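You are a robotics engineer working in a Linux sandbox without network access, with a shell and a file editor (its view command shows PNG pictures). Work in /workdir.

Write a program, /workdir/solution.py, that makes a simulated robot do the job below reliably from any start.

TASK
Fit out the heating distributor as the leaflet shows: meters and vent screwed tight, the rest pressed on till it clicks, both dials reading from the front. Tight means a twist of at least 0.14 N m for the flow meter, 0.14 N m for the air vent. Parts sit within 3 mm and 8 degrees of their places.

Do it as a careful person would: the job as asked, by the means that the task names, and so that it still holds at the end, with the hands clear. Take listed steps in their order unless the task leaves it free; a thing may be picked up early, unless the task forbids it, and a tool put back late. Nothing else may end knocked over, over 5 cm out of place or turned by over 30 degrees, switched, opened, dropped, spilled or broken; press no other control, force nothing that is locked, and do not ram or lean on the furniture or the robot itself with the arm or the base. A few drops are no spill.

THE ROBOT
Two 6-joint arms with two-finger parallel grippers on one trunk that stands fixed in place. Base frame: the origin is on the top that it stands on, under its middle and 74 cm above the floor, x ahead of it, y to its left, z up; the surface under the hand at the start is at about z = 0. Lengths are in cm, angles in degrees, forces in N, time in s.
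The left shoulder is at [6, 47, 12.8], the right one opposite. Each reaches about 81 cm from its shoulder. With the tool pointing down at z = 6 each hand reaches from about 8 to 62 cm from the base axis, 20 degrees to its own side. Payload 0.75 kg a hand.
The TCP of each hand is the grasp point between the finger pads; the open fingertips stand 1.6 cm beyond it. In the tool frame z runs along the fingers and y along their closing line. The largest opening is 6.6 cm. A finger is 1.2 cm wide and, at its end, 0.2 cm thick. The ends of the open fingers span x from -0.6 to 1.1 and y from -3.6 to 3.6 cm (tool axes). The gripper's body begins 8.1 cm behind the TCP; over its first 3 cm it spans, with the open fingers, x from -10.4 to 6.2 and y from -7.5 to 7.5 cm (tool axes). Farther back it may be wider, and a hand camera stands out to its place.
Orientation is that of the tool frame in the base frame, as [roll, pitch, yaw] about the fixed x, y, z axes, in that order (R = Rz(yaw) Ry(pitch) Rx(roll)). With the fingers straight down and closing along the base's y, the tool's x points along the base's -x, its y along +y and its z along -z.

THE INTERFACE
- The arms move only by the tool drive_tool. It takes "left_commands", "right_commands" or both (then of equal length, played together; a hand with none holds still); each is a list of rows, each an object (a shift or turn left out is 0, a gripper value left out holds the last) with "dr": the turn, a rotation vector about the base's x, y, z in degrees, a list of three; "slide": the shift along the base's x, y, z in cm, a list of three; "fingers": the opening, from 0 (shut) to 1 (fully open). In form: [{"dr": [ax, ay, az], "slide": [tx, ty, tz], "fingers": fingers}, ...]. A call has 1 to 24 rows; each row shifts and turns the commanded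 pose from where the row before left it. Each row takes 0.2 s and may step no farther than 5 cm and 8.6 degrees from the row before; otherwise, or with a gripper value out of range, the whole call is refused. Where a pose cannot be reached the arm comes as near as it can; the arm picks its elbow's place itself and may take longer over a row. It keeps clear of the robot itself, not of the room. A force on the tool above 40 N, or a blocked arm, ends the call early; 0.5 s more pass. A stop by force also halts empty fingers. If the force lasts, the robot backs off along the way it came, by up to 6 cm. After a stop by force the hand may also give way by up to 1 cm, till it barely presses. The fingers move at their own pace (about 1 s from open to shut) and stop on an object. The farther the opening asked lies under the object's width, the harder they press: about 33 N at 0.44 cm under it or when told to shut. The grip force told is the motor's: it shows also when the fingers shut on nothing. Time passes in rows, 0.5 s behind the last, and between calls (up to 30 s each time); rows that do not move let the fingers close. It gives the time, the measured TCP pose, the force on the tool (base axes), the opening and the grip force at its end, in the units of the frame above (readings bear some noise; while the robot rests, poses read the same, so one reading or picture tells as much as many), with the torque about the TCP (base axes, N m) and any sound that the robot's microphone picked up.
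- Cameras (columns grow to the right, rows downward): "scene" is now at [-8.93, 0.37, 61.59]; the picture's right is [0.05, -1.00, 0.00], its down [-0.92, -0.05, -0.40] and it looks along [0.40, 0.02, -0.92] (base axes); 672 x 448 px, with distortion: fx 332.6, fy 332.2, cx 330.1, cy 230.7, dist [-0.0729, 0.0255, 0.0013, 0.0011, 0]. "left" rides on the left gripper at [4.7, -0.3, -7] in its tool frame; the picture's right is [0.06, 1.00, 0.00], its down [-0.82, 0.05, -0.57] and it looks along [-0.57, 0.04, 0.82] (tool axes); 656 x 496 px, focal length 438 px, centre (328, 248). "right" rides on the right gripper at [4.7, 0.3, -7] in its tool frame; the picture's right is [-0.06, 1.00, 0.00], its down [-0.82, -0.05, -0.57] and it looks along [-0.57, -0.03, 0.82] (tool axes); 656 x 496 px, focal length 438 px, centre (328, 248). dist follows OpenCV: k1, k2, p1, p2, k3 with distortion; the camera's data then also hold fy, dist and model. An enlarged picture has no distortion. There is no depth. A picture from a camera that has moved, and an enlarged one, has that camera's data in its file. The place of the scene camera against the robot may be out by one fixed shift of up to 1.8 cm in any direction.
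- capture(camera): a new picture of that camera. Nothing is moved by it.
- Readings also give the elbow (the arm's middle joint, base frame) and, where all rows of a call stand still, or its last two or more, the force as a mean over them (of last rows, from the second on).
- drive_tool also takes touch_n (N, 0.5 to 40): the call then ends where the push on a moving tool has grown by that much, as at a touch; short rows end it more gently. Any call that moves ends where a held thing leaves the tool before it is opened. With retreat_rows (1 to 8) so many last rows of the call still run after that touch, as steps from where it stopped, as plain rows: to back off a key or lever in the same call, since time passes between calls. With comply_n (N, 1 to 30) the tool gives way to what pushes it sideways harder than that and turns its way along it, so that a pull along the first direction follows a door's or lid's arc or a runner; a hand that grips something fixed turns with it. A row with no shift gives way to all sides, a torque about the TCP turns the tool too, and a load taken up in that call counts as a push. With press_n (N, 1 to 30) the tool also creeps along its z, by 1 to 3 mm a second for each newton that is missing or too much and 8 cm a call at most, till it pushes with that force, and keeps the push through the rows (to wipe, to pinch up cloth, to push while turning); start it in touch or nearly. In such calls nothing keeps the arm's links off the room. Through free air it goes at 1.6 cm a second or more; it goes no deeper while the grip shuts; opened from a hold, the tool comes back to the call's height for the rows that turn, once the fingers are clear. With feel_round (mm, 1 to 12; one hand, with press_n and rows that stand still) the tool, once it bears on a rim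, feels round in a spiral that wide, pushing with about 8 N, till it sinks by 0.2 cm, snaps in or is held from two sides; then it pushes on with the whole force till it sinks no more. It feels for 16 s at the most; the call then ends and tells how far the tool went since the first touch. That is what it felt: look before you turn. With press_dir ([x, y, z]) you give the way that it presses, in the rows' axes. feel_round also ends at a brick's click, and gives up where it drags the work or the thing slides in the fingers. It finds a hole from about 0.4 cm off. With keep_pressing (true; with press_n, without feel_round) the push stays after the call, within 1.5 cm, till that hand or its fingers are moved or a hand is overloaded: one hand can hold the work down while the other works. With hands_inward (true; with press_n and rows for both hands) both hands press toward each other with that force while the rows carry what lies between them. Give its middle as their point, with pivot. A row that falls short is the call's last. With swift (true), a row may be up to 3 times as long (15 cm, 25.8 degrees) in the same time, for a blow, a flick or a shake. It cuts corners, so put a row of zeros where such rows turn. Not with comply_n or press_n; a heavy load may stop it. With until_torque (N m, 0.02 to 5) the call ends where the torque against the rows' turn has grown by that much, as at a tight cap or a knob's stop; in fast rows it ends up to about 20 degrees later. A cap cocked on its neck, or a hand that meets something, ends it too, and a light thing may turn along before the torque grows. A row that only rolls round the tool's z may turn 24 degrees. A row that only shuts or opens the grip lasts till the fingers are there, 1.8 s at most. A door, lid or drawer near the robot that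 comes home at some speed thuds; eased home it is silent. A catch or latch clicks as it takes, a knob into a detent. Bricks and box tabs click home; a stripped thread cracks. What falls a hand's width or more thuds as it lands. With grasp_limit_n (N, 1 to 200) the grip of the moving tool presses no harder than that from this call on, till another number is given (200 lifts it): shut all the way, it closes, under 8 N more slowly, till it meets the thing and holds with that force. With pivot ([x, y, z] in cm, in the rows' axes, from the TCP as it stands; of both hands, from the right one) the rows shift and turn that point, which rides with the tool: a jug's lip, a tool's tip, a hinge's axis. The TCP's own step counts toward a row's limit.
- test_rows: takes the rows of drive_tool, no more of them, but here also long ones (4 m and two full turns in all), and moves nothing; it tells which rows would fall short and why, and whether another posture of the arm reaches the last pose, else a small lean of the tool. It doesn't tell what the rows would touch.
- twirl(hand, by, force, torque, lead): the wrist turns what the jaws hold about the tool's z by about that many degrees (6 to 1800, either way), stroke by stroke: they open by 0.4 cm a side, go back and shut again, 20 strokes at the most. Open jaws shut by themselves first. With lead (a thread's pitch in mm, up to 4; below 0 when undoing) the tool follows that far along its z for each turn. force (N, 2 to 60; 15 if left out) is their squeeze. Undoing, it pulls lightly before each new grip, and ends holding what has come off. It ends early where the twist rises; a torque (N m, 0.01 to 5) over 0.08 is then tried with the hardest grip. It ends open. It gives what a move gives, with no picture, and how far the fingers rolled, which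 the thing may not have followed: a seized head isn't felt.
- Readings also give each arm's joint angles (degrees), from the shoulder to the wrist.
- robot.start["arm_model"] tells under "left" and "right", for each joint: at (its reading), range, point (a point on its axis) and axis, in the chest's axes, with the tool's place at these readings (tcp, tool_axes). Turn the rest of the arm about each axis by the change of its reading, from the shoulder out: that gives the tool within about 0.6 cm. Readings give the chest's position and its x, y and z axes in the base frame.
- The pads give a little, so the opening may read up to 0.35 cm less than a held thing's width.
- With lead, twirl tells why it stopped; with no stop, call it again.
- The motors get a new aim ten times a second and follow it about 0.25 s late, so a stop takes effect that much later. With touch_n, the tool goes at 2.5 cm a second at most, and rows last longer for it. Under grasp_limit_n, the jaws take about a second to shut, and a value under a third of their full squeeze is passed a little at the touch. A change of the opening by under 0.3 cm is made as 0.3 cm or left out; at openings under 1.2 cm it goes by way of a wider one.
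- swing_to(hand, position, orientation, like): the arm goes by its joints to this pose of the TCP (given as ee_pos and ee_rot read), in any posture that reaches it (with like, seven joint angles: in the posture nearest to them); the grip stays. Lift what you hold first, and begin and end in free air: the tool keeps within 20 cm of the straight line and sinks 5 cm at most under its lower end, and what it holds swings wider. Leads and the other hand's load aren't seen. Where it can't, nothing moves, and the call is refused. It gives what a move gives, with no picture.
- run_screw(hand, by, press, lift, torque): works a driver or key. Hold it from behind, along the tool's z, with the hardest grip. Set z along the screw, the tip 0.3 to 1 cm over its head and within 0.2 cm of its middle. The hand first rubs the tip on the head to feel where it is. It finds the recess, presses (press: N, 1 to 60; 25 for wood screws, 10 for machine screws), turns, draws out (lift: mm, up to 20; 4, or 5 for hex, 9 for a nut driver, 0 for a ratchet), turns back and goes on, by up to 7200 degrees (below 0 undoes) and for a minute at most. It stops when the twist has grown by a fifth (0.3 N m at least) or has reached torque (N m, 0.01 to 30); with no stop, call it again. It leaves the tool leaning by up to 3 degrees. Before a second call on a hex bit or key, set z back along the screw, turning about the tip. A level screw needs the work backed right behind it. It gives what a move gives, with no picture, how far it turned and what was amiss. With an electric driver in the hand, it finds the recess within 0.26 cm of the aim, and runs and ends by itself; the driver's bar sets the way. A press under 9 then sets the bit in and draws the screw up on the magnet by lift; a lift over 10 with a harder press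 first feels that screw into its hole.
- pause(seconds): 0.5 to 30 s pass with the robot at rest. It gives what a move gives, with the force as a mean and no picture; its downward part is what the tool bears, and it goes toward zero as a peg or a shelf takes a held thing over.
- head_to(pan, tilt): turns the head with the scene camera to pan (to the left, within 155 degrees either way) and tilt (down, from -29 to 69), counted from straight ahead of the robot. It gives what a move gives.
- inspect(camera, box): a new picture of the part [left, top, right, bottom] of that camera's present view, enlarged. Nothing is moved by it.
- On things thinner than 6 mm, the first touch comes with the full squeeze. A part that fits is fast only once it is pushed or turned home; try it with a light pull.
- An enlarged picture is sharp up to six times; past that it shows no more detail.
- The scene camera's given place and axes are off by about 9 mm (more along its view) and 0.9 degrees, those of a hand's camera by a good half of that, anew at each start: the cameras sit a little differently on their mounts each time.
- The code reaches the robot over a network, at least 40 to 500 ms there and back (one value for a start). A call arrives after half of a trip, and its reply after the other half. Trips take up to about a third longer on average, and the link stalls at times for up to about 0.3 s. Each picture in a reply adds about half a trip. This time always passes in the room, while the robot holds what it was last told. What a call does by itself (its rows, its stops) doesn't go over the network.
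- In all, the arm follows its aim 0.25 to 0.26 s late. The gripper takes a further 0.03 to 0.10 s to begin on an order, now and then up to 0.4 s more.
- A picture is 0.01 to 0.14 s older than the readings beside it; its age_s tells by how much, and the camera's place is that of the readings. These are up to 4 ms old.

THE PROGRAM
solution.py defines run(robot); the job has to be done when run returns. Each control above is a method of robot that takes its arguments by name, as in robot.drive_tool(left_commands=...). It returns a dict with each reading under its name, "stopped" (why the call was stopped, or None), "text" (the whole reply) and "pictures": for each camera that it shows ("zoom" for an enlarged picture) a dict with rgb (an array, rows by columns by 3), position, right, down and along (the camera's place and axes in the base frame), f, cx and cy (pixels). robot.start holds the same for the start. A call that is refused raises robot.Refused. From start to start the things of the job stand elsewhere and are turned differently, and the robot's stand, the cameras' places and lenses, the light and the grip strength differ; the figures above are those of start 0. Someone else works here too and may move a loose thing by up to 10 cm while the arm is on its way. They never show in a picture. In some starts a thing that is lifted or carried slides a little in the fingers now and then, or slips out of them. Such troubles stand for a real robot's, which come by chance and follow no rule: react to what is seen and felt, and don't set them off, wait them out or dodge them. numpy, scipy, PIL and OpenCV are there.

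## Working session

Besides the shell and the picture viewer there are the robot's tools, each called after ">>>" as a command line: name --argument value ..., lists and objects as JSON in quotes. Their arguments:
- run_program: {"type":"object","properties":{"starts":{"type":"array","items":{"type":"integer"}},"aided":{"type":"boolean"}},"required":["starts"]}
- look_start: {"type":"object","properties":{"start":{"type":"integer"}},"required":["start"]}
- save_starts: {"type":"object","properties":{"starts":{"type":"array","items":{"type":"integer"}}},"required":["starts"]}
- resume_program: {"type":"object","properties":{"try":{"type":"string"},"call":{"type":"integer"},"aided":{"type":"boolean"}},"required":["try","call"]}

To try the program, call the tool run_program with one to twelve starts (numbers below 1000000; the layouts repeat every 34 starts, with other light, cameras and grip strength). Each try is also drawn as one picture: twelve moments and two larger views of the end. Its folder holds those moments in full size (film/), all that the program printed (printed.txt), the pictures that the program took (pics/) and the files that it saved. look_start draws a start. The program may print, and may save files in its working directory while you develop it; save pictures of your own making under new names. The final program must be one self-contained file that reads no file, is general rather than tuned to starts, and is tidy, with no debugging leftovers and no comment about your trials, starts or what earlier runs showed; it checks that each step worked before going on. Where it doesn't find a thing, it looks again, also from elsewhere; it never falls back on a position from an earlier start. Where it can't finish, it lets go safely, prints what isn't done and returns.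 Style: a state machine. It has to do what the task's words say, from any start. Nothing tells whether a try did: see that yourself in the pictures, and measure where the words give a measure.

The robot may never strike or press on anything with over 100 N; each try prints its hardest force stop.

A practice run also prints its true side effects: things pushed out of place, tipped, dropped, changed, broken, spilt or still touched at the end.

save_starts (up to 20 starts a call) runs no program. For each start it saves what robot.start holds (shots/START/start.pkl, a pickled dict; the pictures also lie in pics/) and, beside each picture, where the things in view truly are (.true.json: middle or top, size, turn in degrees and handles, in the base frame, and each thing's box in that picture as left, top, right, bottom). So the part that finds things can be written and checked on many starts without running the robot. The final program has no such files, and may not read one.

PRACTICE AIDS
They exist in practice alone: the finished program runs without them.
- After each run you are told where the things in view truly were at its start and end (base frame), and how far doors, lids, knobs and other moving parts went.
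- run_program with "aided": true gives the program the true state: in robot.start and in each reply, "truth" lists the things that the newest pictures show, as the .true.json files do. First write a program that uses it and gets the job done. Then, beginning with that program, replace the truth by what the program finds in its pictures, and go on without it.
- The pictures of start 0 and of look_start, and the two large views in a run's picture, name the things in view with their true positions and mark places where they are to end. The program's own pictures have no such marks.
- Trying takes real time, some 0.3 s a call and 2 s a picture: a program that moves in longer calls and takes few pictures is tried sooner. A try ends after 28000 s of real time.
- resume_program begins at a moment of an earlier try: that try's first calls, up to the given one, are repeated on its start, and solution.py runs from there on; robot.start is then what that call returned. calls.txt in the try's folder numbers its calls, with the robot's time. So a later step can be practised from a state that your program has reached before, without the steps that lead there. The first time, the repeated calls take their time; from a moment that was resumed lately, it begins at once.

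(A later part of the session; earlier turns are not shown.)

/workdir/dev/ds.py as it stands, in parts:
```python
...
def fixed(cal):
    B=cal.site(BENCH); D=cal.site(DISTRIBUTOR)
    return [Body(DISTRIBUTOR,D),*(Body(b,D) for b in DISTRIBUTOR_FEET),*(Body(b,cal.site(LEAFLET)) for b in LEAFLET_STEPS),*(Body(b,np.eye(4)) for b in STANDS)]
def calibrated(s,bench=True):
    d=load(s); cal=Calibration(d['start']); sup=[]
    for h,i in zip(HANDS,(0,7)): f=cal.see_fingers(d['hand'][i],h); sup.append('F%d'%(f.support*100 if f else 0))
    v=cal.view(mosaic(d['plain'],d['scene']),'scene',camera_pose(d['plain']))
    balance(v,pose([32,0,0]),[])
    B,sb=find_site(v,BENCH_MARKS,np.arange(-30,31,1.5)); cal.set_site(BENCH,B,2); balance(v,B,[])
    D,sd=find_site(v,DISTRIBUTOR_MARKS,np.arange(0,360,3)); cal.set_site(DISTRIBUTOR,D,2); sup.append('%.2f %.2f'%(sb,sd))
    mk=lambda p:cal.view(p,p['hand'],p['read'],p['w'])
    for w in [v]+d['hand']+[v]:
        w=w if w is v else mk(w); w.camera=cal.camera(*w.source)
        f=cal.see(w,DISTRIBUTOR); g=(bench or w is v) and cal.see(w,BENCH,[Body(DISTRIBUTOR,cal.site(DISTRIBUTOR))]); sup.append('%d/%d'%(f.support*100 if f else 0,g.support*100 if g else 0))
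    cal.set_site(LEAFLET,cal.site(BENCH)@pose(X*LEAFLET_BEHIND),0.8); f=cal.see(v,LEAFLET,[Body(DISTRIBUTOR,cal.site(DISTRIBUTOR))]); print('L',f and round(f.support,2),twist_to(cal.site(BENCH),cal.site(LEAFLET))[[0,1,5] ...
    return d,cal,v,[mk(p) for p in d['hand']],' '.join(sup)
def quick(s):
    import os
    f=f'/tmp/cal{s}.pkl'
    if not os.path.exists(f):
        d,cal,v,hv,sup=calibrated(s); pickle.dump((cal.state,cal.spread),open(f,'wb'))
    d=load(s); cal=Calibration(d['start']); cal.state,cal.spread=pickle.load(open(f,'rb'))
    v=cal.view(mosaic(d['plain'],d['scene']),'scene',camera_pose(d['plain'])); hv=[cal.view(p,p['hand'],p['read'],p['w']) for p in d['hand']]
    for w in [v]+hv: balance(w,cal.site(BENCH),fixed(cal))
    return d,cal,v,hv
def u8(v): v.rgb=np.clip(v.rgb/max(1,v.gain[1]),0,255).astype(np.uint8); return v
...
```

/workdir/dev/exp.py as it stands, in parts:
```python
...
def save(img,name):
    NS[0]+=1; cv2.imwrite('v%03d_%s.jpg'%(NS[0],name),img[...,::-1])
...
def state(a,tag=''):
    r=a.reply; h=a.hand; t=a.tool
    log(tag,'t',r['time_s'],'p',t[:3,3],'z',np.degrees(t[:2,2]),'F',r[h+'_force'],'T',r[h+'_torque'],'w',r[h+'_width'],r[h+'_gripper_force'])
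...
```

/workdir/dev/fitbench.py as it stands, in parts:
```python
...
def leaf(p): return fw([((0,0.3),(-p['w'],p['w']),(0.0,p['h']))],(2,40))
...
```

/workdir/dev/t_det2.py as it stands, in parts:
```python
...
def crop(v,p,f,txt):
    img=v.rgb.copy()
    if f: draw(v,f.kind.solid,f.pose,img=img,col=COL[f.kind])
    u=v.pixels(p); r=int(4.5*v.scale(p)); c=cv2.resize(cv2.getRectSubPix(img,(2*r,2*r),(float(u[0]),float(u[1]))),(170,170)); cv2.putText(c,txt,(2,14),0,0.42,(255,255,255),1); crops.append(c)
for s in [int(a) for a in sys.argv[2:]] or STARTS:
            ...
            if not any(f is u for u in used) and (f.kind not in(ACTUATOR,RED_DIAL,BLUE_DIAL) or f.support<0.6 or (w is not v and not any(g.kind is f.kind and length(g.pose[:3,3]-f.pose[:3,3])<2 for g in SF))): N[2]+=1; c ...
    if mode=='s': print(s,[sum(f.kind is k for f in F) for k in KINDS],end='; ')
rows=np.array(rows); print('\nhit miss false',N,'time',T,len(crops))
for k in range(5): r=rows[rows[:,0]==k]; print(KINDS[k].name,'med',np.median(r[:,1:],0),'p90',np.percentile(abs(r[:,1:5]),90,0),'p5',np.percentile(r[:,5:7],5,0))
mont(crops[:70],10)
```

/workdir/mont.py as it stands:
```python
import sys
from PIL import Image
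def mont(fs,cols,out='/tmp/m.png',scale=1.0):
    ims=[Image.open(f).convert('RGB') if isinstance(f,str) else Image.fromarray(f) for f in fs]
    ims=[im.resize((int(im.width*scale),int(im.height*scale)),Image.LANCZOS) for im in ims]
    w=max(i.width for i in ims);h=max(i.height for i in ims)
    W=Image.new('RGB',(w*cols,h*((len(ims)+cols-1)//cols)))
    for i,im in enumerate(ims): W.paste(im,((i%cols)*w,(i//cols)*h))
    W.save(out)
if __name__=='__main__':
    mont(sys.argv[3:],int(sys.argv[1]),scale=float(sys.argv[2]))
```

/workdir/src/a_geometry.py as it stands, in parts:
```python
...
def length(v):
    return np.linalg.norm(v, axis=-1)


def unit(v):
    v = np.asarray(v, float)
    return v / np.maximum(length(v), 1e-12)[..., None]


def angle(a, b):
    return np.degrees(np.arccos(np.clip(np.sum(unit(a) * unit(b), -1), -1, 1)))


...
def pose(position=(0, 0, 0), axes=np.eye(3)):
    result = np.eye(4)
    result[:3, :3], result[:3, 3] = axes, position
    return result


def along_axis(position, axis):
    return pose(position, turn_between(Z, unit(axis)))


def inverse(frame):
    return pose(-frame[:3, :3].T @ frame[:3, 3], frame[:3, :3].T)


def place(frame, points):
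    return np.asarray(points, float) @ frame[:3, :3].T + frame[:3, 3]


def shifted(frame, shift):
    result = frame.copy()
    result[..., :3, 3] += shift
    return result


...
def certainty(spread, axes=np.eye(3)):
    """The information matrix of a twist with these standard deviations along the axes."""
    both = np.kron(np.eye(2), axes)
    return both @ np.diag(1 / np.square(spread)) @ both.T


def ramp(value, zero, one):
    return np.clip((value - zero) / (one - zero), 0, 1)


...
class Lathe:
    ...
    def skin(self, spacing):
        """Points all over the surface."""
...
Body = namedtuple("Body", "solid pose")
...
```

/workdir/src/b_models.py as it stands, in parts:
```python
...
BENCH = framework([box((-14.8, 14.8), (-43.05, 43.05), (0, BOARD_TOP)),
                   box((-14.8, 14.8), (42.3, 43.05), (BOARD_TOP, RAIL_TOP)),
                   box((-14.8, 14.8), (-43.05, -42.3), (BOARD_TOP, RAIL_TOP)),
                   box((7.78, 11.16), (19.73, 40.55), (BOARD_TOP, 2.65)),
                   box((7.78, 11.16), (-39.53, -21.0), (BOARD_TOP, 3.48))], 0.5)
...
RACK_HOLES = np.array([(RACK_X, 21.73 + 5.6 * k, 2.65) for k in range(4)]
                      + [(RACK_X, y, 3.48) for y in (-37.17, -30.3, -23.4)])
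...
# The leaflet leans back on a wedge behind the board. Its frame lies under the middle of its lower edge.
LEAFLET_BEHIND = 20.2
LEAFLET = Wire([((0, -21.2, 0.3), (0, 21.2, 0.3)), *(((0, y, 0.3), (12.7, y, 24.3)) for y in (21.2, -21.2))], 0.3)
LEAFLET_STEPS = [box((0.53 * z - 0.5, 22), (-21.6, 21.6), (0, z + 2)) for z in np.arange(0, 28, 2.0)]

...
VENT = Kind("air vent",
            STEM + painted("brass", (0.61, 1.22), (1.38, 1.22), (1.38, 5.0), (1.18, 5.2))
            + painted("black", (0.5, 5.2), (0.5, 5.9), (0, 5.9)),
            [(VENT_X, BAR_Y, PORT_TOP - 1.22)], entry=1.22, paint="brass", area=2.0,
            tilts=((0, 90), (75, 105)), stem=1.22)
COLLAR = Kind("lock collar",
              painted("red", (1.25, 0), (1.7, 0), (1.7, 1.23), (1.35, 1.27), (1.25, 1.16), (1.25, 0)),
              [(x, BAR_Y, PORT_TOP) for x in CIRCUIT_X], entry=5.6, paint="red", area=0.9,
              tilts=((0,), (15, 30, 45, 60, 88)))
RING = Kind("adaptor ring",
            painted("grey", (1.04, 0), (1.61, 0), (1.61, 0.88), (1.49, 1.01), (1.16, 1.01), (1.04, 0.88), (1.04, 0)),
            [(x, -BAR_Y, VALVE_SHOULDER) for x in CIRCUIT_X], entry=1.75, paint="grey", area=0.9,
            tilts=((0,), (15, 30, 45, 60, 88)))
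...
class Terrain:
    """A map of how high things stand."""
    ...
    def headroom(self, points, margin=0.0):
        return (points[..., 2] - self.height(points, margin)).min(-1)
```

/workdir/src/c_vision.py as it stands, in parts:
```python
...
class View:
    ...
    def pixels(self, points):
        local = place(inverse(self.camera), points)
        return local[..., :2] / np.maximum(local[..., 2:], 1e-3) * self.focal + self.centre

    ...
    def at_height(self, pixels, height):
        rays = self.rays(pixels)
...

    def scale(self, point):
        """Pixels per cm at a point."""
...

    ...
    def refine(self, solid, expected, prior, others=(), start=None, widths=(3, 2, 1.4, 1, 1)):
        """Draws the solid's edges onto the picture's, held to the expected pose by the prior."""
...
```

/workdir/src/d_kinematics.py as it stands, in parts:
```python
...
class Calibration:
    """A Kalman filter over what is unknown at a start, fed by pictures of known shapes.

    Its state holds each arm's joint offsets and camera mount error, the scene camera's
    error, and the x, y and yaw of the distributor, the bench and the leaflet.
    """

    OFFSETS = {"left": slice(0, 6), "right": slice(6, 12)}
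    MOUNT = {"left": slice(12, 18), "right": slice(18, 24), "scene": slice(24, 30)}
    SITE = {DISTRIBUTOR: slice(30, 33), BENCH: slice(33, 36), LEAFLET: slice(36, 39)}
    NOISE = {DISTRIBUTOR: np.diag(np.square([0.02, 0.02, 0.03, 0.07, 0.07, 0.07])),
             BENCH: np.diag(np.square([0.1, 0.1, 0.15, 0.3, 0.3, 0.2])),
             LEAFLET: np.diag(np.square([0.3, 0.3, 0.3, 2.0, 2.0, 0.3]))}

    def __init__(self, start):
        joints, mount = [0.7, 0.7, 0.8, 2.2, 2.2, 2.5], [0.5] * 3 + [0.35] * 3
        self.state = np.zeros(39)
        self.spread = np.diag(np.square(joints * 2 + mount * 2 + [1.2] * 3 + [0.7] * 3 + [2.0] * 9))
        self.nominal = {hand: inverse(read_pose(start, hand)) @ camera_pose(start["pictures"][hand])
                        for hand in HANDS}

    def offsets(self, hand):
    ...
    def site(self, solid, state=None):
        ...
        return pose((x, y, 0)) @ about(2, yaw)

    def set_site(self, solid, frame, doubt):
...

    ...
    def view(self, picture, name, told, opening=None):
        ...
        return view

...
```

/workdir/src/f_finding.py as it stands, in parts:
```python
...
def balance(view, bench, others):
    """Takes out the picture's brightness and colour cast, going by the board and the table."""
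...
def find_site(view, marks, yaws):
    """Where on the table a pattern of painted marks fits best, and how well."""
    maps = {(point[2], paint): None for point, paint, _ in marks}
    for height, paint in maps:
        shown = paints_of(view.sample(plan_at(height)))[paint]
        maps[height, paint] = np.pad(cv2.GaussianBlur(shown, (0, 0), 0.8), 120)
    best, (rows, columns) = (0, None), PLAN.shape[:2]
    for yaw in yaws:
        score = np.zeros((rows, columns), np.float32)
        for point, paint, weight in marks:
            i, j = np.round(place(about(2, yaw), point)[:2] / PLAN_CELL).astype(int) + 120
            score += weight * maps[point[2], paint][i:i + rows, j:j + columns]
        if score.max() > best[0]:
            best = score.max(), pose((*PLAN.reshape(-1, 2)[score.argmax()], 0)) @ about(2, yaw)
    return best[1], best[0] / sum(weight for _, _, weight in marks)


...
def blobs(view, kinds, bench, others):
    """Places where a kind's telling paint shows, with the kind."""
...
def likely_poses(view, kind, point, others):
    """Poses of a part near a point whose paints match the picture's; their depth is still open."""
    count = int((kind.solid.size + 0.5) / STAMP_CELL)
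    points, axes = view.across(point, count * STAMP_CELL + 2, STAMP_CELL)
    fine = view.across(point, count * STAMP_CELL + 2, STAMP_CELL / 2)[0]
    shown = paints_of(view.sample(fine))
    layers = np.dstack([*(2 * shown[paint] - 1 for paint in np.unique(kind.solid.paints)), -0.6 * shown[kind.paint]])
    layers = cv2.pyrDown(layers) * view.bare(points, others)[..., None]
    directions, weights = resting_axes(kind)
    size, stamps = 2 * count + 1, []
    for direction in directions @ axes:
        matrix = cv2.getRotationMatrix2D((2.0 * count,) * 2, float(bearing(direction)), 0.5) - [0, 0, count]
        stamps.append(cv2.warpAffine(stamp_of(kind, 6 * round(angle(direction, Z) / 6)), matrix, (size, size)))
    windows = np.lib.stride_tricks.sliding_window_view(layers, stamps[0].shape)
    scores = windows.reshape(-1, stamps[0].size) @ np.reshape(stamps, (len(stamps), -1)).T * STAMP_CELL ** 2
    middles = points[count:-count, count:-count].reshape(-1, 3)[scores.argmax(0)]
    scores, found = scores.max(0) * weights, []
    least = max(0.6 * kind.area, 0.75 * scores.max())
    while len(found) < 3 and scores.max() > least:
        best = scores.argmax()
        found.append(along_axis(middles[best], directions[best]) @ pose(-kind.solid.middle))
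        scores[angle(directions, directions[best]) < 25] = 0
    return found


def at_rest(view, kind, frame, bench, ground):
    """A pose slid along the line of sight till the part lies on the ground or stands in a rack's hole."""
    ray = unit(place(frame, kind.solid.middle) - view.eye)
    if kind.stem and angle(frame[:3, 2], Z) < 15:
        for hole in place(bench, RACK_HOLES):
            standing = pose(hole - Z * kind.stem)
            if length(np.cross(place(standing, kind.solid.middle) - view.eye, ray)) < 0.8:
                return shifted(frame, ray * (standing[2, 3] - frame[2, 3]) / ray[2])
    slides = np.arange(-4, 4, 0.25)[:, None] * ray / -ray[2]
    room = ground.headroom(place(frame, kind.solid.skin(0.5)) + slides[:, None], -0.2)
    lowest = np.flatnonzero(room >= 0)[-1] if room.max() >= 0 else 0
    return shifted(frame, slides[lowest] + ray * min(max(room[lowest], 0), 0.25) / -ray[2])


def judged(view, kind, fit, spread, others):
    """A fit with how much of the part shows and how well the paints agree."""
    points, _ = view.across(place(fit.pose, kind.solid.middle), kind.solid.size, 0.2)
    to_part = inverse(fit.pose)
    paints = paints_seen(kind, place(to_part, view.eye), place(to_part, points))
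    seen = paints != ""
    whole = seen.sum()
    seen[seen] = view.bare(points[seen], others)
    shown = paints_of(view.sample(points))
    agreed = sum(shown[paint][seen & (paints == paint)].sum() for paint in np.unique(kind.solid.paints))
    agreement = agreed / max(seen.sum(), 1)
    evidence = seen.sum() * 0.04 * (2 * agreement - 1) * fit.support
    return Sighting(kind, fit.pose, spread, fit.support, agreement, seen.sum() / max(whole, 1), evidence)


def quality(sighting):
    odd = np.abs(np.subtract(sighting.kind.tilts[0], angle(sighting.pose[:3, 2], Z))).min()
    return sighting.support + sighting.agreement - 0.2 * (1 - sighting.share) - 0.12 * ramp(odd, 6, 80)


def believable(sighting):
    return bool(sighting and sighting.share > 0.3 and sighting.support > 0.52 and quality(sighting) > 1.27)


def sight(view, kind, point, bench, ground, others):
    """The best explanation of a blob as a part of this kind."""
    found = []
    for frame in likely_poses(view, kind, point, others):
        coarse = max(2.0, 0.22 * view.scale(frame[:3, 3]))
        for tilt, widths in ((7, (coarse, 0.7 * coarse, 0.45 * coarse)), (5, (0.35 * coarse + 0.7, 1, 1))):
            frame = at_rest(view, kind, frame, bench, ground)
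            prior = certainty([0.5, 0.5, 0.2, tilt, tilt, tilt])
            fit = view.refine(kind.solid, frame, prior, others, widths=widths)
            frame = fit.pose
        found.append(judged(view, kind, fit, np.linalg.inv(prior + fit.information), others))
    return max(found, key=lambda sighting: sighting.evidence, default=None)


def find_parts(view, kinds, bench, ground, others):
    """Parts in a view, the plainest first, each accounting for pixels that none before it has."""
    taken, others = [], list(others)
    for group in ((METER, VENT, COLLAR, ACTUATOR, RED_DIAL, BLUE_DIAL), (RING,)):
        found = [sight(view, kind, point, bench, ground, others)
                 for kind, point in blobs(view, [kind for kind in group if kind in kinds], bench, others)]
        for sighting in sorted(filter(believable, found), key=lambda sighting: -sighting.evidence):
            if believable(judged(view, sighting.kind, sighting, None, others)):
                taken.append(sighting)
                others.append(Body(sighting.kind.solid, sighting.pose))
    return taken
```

View /tmp/m.png

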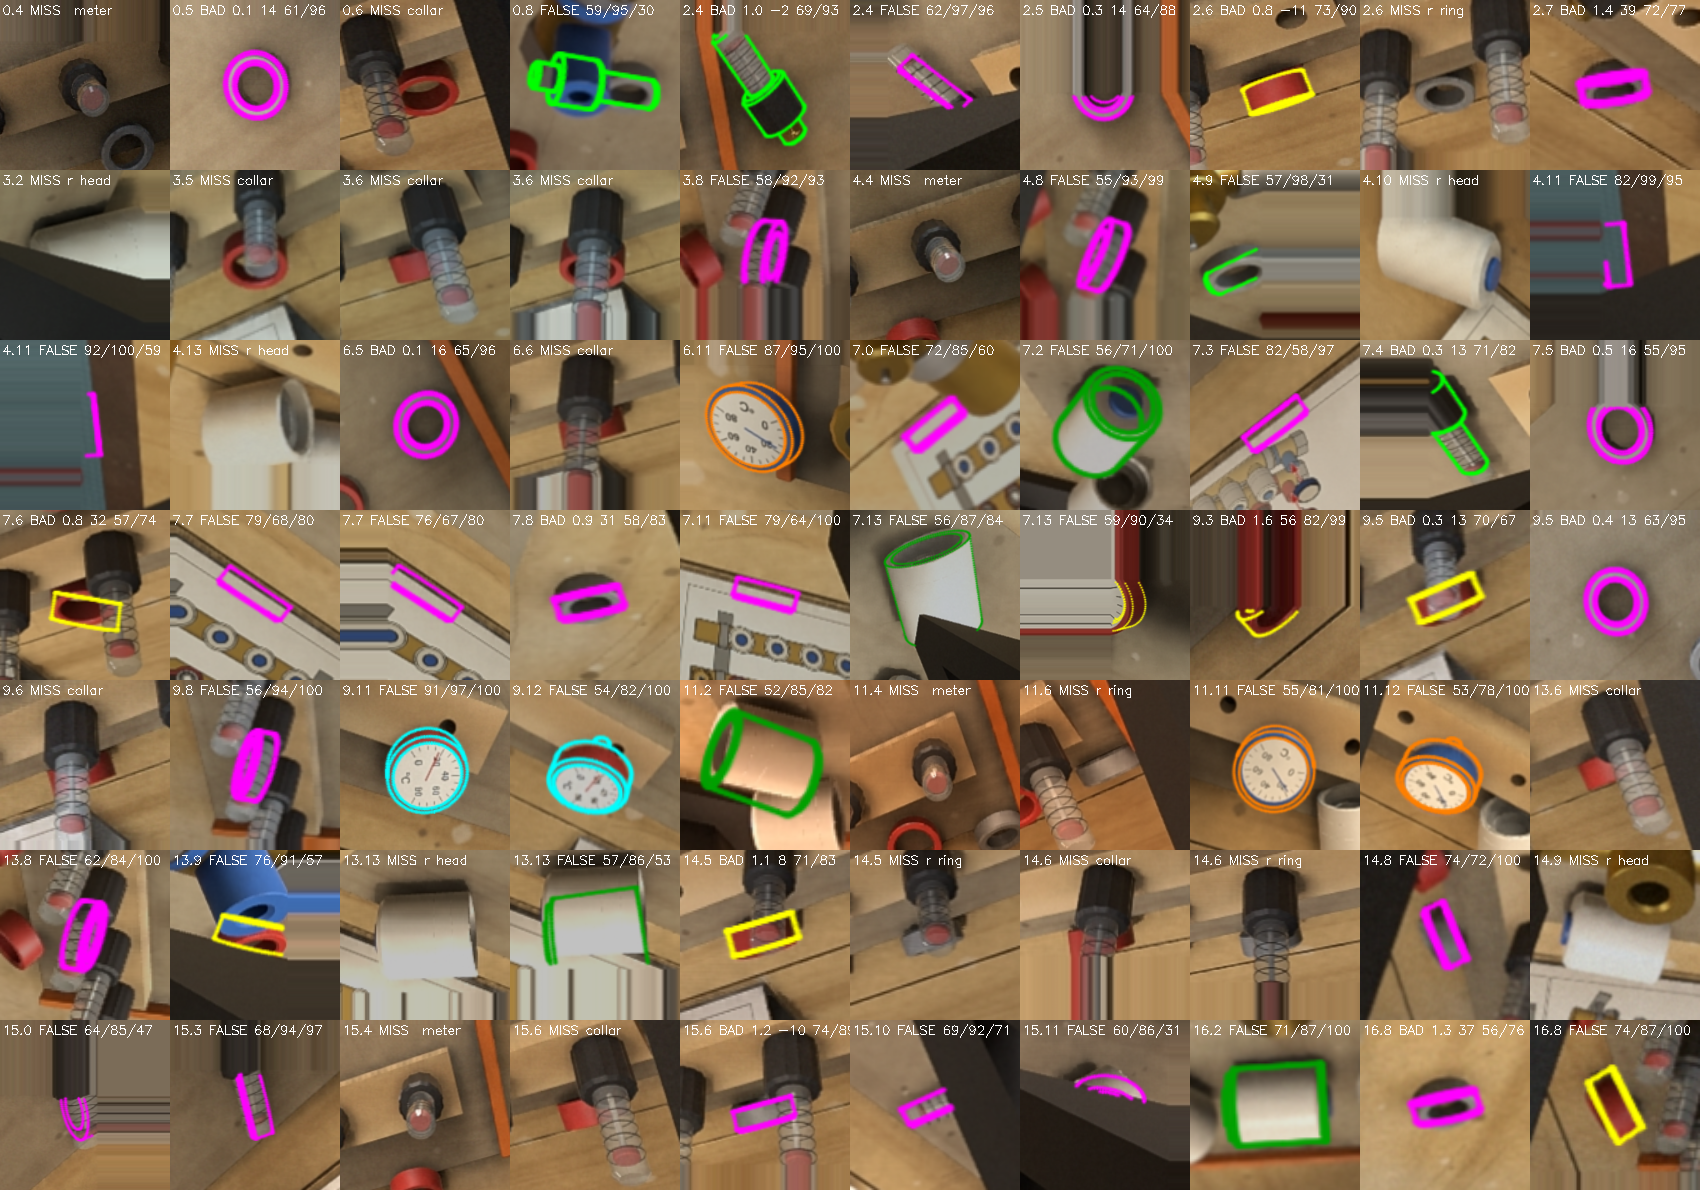

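```bash
cd /workdir && export OMP_NUM_THREADS=1 && python3 - <<'E'
p='src/b_models.py'; s=open(p).read()
a=s.index('LEAFLET_BEHIND'); b=s.index('LEAFLET_STEPS')
s=s[:a]+'''LEAFLET_MARKS = [mark for white, inset in ((1, 0.5), (-1, -0.5)) for mark in
                 [((inset, y, 0.3), "white", white) for y in range(-20, 21, 4)]
                 + [((0.53 * z, side * (21.2 - inset), z), "white", 2 * white) for z in (3, 8) for side in (1, -1)]]
'''+s[b:]
s=s.replace('LEAFLET_STEPS','LEAFLET')
open(p,'w').write(s)
p='src/d_kinematics.py'; s=open(p).read()
s=s.replace(", LEAFLET: slice(36, 39)}","}").replace(",\n             LEAFLET: np.diag(np.square([0.3, 0.3, 0.3, 2.0, 2.0, 0.3]))}","}")
s=s.replace("np.zeros(39)","np.zeros(36)").replace("[2.0] * 9","[2.0] * 6").replace("x, y and yaw of the distributor, the bench and the leaflet","x, y and yaw of the distributor and of the bench")
open(p,'w').write(s)
p='src/f_finding.py'; s=open(p).read()
s=s.replace("best[0] / sum(weight for _, _, weight in marks)","best[0] / sum(max(weight, 0) for _, _, weight in marks)")
a=s.index('    scores, found = scores.max(0) * weights'); b=s.index('def judged(')
s=s[:a]+'''    scores, found = scores.max(0) * weights, []
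    least = max(0.6 * kind.area, 0.7 * scores.max())
    while len(found) < 3:
        best = np.argmax(scores if found else scores * (weights == 1))
        if scores[best] > least:
            found.append(along_axis(middles[best], directions[best]) @ pose(-kind.solid.middle))
            scores[angle(directions, directions[best]) < (25 if len(found) > 1 else 10)] = 0
        elif scores.max() > least:
            weights = np.ones_like(weights)
        else:
            break
    return found


def at_rest(view, kind, frame, bench, ground):
    """A pose slid along the line of sight to where the part lies on the ground or stands in a rack's hole."""
    ray = unit(place(frame, kind.solid.middle) - view.eye)
    down, drops = ray / -ray[2], np.arange(-4, 4, 0.25)
    room = ground.headroom(place(frame, kind.solid.skin(0.5)) + drops[:, None, None] * down, -0.2)
    drops = list((drops + np.minimum(room, 0.25))[:-1][(room[:-1] >= 0) & (room[1:] < 0)])
    if kind.stem and angle(frame[:3, 2], Z) < 15:
        for foot in place(bench, RACK_HOLES) - Z * kind.stem:
            if length(np.cross(foot + kind.solid.middle - view.eye, ray)) < 0.8:
                drops = [frame[2, 3] - foot[2]] + drops * (kind.height < 5)
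    return [shifted(frame, drop * down) for drop in drops]


'''+s[b:]
a=s.index('def sight('); b=s.index('def find_parts(')
s=s[:a]+'''def merit(sighting):
    return sighting.evidence * (quality(sighting) - 0.8)


def sight(view, kind, point, bench, ground, others):
    """The best explanation of a blob as a part of this kind."""
    found, coarse = [], max(2.0, 0.22 * view.scale(point))
    for guess in likely_poses(view, kind, point, others):
        prior = certainty([0.5, 0.5, 0.2, *[2.5 if oddness(kind, guess) < 1 and angle(guess[:3, 2], Z) < 1 else 7] * 3])
        for frame in at_rest(view, kind, guess, bench, ground):
            frame = view.refine(kind.solid, frame, prior, others, widths=coarse * np.array([1, 0.7, 0.45])).pose
            frame = min(at_rest(view, kind, frame, bench, ground), key=lambda rest: abs(rest[2, 3] - frame[2, 3]),
                        default=frame)
            fit = view.refine(kind.solid, frame, prior, others, widths=(0.35 * coarse + 0.7, 1, 1))
            edge_on = abs(angle(fit.pose[:3, 2], point - view.eye) - 90) < 22
            if not (kind.height < 2 and edge_on):
                found.append(judged(view, kind, fit, np.linalg.inv(prior + fit.information), others))
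    return max(filter(believable, found), key=merit, default=None)


'''+s[b:]
s=s.replace('''def quality(sighting):
    odd = np.abs(np.subtract(sighting.kind.tilts[0], angle(sighting.pose[:3, 2], Z))).min()
    return sighting.support + sighting.agreement - 0.2 * (1 - sighting.share) - 0.12 * ramp(odd, 6, 80)
''','''def oddness(kind, frame):
    """How many degrees a part's tilt is from the usual ones."""
    return np.abs(np.subtract(kind.tilts[0], angle(frame[:3, 2], Z))).min()


def quality(sighting):
    odd = np.interp(oddness(sighting.kind, sighting.pose), (4, 12, 90), (0, 0.04, 0.15))
    return sighting.support + sighting.agreement - 0.2 * (1 - sighting.share) - odd
''')
s=s.replace("[2.5 if oddness(kind, guess) < 1 and angle(guess[:3, 2], Z) < 1 else 7] * 3","[3 if angle(guess[:3, 2], Z) < 1 else 7] * 3")
s=s.replace("sorted(filter(believable, found), key=lambda sighting: -sighting.evidence)","sorted(filter(None, found), key=merit, reverse=True)")
s=s.replace("return bool(sighting and sighting.share > 0.3 and sighting.support > 0.52 and quality(sighting) > 1.27)","return sighting.share > 0.3 and sighting.support > 0.52 and quality(sighting) > 1.25")
open(p,'w').write(s)
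p='dev/ds.py'; s=open(p).read()
s=s.replace("*(Body(b,cal.site(LEAFLET)) for b in LEAFLET_STEPS)","*(Body(b,cal.leaf) for b in LEAFLET if hasattr(cal,'leaf'))")
a=s.index("    cal.set_site(LEAFLET"); b=s.index("    return d,cal,v,[mk(p)"); s=s[:a]+s[b:]
s=s.replace("    for w in [v]+hv: balance(w,cal.site(BENCH),fixed(cal))","    for w in [v]+hv: balance(w,cal.site(BENCH),fixed(cal))\n    cal.leaf,sc=find_site(v,LEAFLET_MARKS,cal.state[35]+np.arange(-3,3.1,1)); cal.ls=(round(sc,2),place(inverse(cal.site(BENCH)),cal.leaf[:3,3])[:2])")
open(p,'w').write(s)
E
rm /tmp/cal*.pkl; sed -i "s/if mode=='s': print(s,/if mode=='s': print(s,*cal.ls,/" dev/t_det2.py; python3 dev/t_det2.py s; cp /tmp/m.png /tmp/m1.png; python3 dev/t_det2.py h; python3 mont.py 1 0.8 /tmp/m1.png /tmp/m.png; python3 -c "
from PIL import Image; import numpy as np
a=np.array(Image.open('/tmp/m.png')); Image.fromarray(a[a.any((1,2))]).save('/tmp/m.png')"
```

```text
Traceback (most recent call last):
  File "/workdir/dev/t_det2.py", line 10, in <module>
    SF=find_parts(v,KINDS,B,ground,fixed(cal))
  File "/workdir/src/f_finding.py", line 207, in find_parts
    found = [sight(view, kind, point, bench, ground, others)
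             ~~~~~^^^^^^^^^^^^^^^^^^^^^^^^^^^^^^^^^^^^^^^^^^
  File "/workdir/src/f_finding.py", line 192, in sight
    for frame in at_rest(view, kind, guess, bench, ground):
                 ~~~~~~~^^^^^^^^^^^^^^^^^^^^^^^^^^^^^^^^^^
  File "/workdir/src/f_finding.py", line 150, in at_rest
    drops = [frame[2, 3] - foot[2]] + drops * (kind.height < 5)
                                      ~~~~~~^~~~~~~~~~~~~~~~~~~
TypeError: can't multiply sequence by non-int of type 'numpy.bool'
Traceback (most recent call last):
  File "/workdir/dev/t_det2.py", line 10, in <module>
    SF=find_parts(v,KINDS,B,ground,fixed(cal))
  File "/workdir/src/f_finding.py", line 207, in find_parts
    found = [sight(view, kind, point, bench, ground, others)
             ~~~~~^^^^^^^^^^^^^^^^^^^^^^^^^^^^^^^^^^^^^^^^^^
  File "/workdir/src/f_finding.py", line 192, in sight
    for frame in at_rest(view, kind, guess, bench, ground):
                 ~~~~~~~^^^^^^^^^^^^^^^^^^^^^^^^^^^^^^^^^^
  File "/workdir/src/f_finding.py", line 150, in at_rest
    drops = [frame[2, 3] - foot[2]] + drops * (kind.height < 5)
                                      ~~~~~~^~~~~~~~~~~~~~~~~~~
TypeError: can't multiply sequence by non-int of type 'numpy.bool'
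```

View /tmp/m.png

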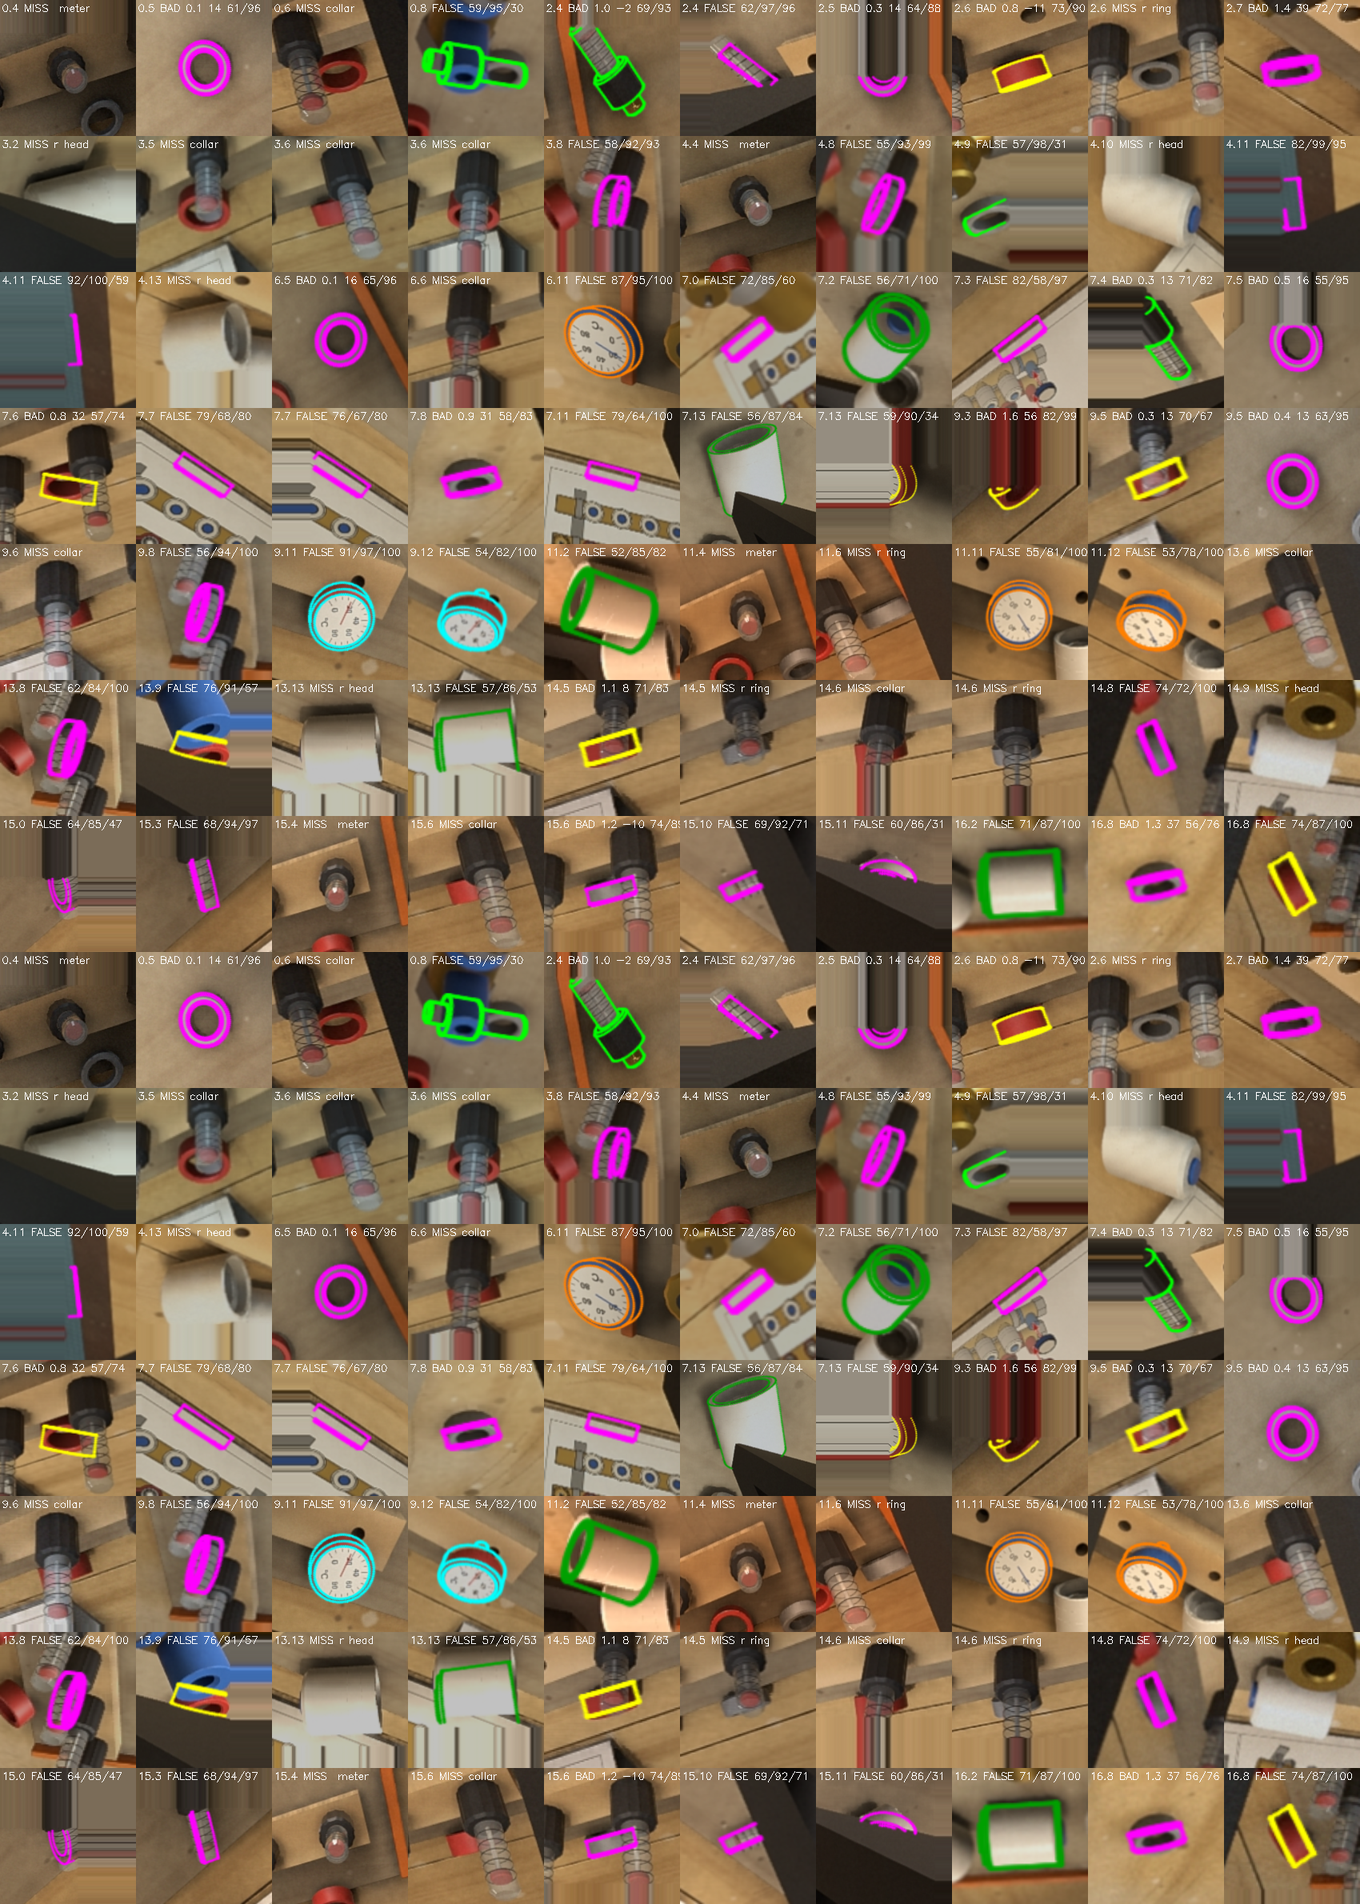

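```bash
cd /workdir && export OMP_NUM_THREADS=1 && python3 - <<'E'
p='src/f_finding.py'; s=open(p).read()
s=s.replace("drops = [frame[2, 3] - foot[2]] + drops * (kind.height < 5)","drops.insert(0, frame[2, 3] - foot[2])")
open(p,'w').write(s)
E
sed -i 's/(170,170)/(130,130)/; s/0,0.42,/0,0.34,/; s/mont(crops\[:70\],10)/mont(crops[:72],12)/' dev/t_det2.py
python3 dev/t_det2.py s && cp /tmp/m.png /tmp/m1.png && python3 dev/t_det2.py h && python3 mont.py 1 1 /tmp/m1.png /tmp/m.png && python3 -c "
from PIL import Image; import numpy as np
a=np.array(Image.open('/tmp/m.png')); Image.fromarray(a[a.any((1,2))]).save('/tmp/m.png')"
```

```text
0 0.68 [21.3  -0.25] [4, 1, 4, 4, 4, 1, 1]; 2 0.72 [20.09 -0.06] [4, 1, 3, 4, 4, 1, 1]; 3 0.68 [20.38  0.7 ] [4, 1, 3, 4, 4, 2, 1]; 4 0.69 [19.96  1.  ] [4, 1, 2, 4, 4, 2, 1]; 6 0.66 [20.63  0.05] [5, 1, 2, 4, 4, 1, 1]; 7 0.66 [20.12  0.05] [4, 1, 3, 4, 4, 1, 1]; 9 0.68 [20.   -0.13] [4, 0, 3, 4, 4, 1, 1]; 11 0.73 [19.97 -0.2 ] [4, 1, 3, 2, 4, 1, 1]; 13 0.7 [20.16 -0.01] [4, 1, 2, 4, 4, 1, 1]; 14 0.7 [20.27 -0.23] [5, 1, 3, 3, 4, 1, 1]; 15 0.73 [20.33 -1.08] [4, 1, 3, 3, 4, 1, 1]; 16 0.73 [20.26  0.19] [4, 1, 2, 4, 4, 1, 1]; 
hit miss false [160, 20, 2] time 0.632117748260498 23
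flow meter med [ 0.09 -0.07  0.02  0.52  0.76  0.87  1.  ] p90 [0.24 0.15 0.06 1.35] p5 [0.67 0.8 ]
air vent med [ 0.17 -0.23 -0.05  0.77  0.8   0.92  1.  ] p90 [0.25 0.28 0.07 2.38] p5 [0.79 0.9 ]
lock collar med [ 0.13 -0.05 -0.12  0.63  0.81  0.98  1.  ] p90 [0.29 0.17 0.15 1.22] p5 [0.78 0.95]
adaptor ring med [ 0.1  -0.04 -0.11  0.91  0.7   0.94  1.  ] p90 [0.28 0.18 0.15 1.63] p5 [0.63 0.71]
actuator head med [ 0.13 -0.13  0.02  0.34  0.77  0.91  1.  ] p90 [0.21 0.2  0.13 1.87] p5 [0.71 0.79]

hit miss false [501, 45, 33] time 86.0400447845459 83
flow meter med [ 0.11 -0.11 -0.    0.8   0.71  0.82  1.  ] p90 [0.3  0.31 0.1  2.25] p5 [0.63 0.72]
air vent med [ 0.15 -0.06 -0.08  0.58  0.74  0.88  0.97] p90 [0.22 0.16 0.24 1.21] p5 [0.68 0.8 ]
lock collar med [ 0.14 -0.14 -0.14  0.99  0.8   0.98  1.  ] p90 [0.37 0.41 0.22 2.24] p5 [0.68 0.91]
adaptor ring med [ 0.08 -0.07 -0.12  0.99  0.67  0.9   1.  ] p90 [0.32 0.3  0.22 3.14] p5 [0.57 0.73]
actuator head med [ 0.02 -0.1   0.08 -0.2   0.73  0.89  1.  ] p90 [0.18 0.26 0.2  3.12] p5 [0.62 0.76]
```

View /tmp/m.png

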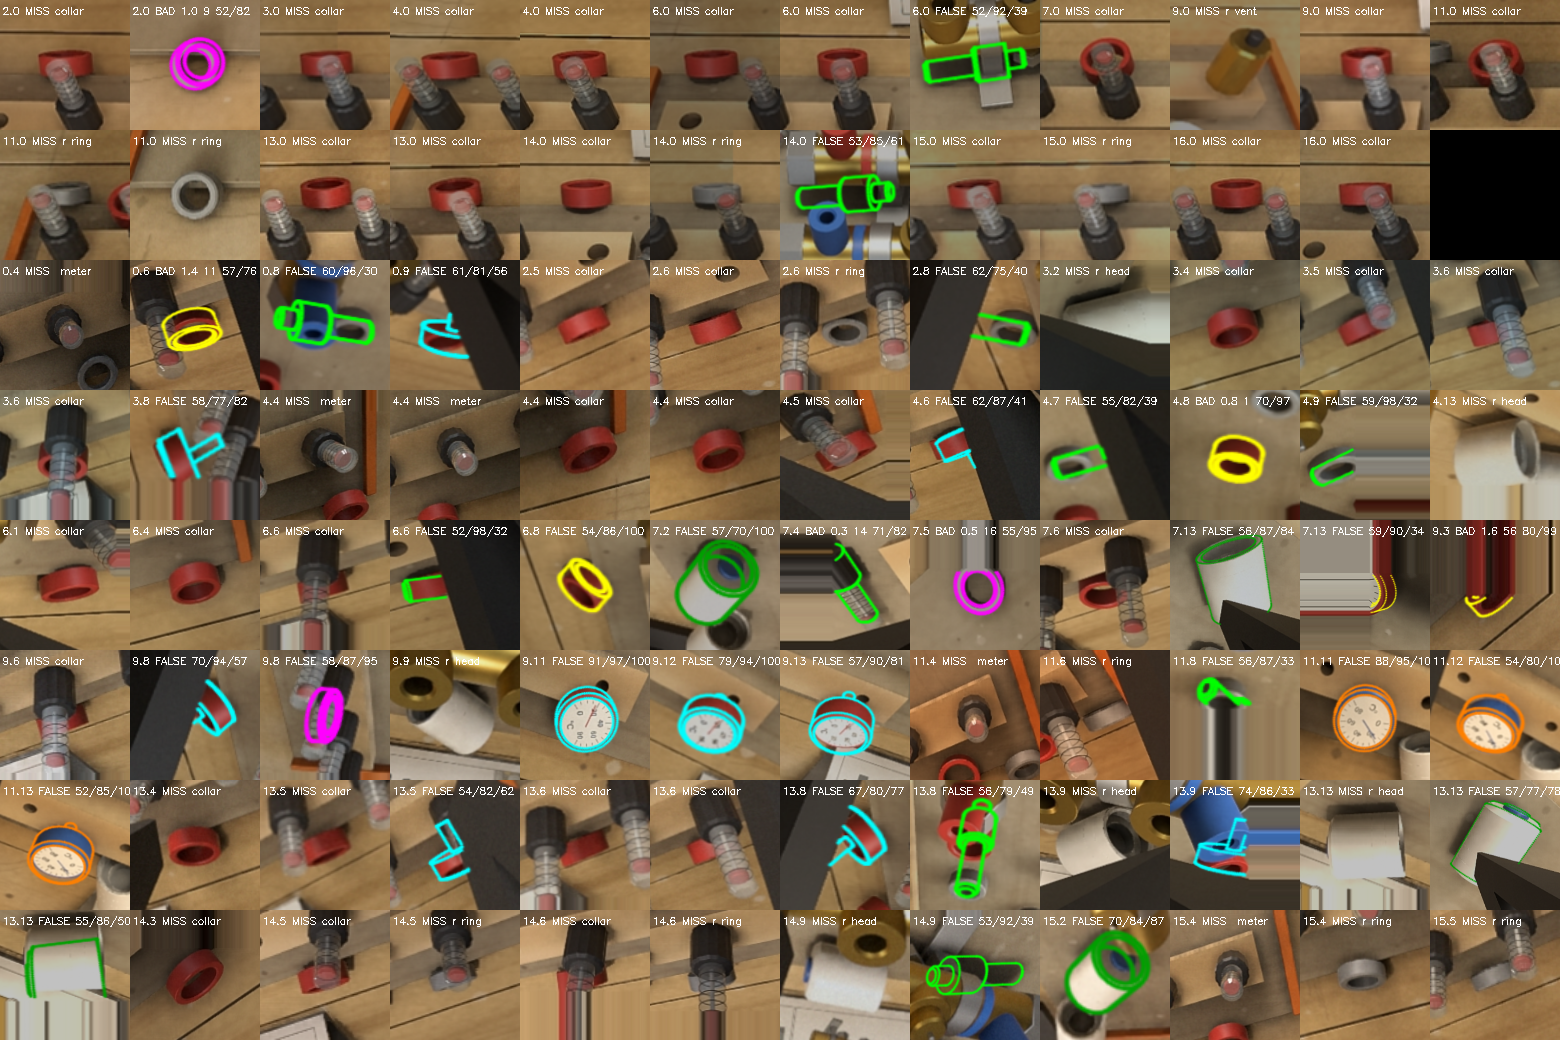

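```bash
cd /workdir && export OMP_NUM_THREADS=1 && python3 - <<'E'
p='src/f_finding.py'; s=open(p).read()
s=s.replace('''            edge_on = abs(angle(fit.pose[:3, 2], point - view.eye) - 90) < 22
            if not (kind.height < 2 and edge_on):
''','''            edge_on = abs(angle(fit.pose[:3, 2], point - view.eye) - 90) < 25
            if not (kind is RING and edge_on and oddness(kind, fit.pose) > 50):
''')
s=s.replace("    while len(found) < 3:\n","    count, apart = (6, 13) if kind.height < 2 else (3, 25)\n    while len(found) < count:\n").replace("(25 if len(found) > 1 else 10)","(apart if len(found) > 1 else 10)")
open(p,'w').write(s)
E
cat > /tmp/a.py <<'E'
import sys; sys.path.insert(0,'/workdir/dev')
from ds import *
oj=judged
def judged(*a):
    r=oj(*a); print('   ',r.pose[:3,3],round(angle(r.pose[:3,2],Z)),np.array([r.support,r.agreement,r.share,quality(r)])); return r
import ds,lib; lib.judged=judged
for s,i,k in ((9,-1,VENT),(4,4,COLLAR),(11,-1,RING),(2,-1,RING)):
    d,cal,v,hv=quick(s); B=cal.site(BENCH); ground=Terrain([Body(b,B) for b in BENCH.blocks]); w=v if i<0 else hv[i]
    for t in d['truth']:
        if t['name']==k.name and (t['tilt']>10 or k is VENT):
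            c=np.array(t['centre']); p=w.at_height(w.pixels(c),2.5); print(s,t['centre'],t['tilt'],[round(length(q-p),1) for _,q in blobs(w,[k],B,fixed(cal)) if length(q-p)<4]); sight(w,k,p,B,ground,fixed(cal))
E
python3 /tmp/a.py
```

```text
9 [42.0, -42.2, 5.2] 0 []
    [ 42.54 -42.51   2.18] 3 [0.78 0.91 1.   1.69]
    [ 41.57 -41.71   3.35] 4 [0.71 0.89 1.   1.6 ]
    [ 40.43 -40.78   4.85] 90 [0.52 0.86 1.   1.39]
4 [48.0, 45.7, 1.5] 36 [np.float64(0.4)]
    [46.34 44.97  2.92] 91 [0.49 0.91 1.   1.25]
    [46.36 44.8   3.07] 88 [0.49 0.92 1.   1.26]
    [47.41 45.77  0.95] 38 [0.76 0.99 1.   1.68]
    [47.53 45.43  2.82] 86 [0.41 0.9  1.   1.17]
    [47.43 45.78  0.92] 38 [0.76 0.99 1.   1.68]
    [46.33 45.01  2.91] 91 [0.46 0.91 1.   1.22]
4 [48.1, 35.6, 1.4] 35 [np.float64(0.0)]
    [47.76 35.82  2.76] 85 [0.43 0.93 1.   1.23]
    [46.44 35.74  2.98] 94 [0.51 0.9  1.   1.27]
    [47.64 35.92  2.88] 85 [0.43 0.9  1.   1.18]
    [47.81 35.76  2.69] 85 [0.42 0.94 1.   1.22]
    [47.59 35.76  0.88] 35 [0.73 1.   1.   1.66]
    [47.58 35.75  0.89] 35 [0.73 1.   1.   1.65]
11 [48.1, 35.7, 1.3] 37 [np.float64(1.5)]
    [43.81 34.44  3.98] 56 [0.52 0.78 1.   1.2 ]
    [45.47 35.08  1.93] 26 [0.51 0.87 1.   1.32]
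    [43.79 34.39  4.01] 57 [0.52 0.76 1.   1.18]
    [44.86 35.06  2.53] 57 [0.49 0.78 1.   1.16]
11 [16.8, 32.4, 1.3] 35 [np.float64(0.4)]
    [15.88 31.9   1.29] 8 [0.47 0.78 1.   1.23]
    [15.9  32.2   1.68] 54 [0.5  0.86 1.   1.26]
    [15.67 32.18  1.44] 44 [0.44 0.82 1.   1.17]
    [16.31 32.08  1.47] 65 [0.49 0.81 1.   1.18]
    [15.69 31.9   1.59] 21 [0.48 0.82 1.   1.25]
    [16.37 32.17  0.94] 33 [0.65 0.86 1.   1.44]
2 [16.7, 24.4, 1.3] 32 [np.float64(0.3)]
    [16.01 24.3   1.21] 5 [0.48 0.75 1.   1.23]
    [16.18 24.49  1.57] 41 [0.53 0.83 1.   1.27]
    [16.01 24.18  1.56] 14 [0.47 0.78 1.   1.21]
    [16.13 24.44  1.68] 42 [0.52 0.82 1.   1.25]
    [16.67 24.53  0.79] 34 [0.65 0.85 1.   1.43]
    [16.64 24.5   0.8 ] 32 [0.65 0.85 1.   1.43]
```

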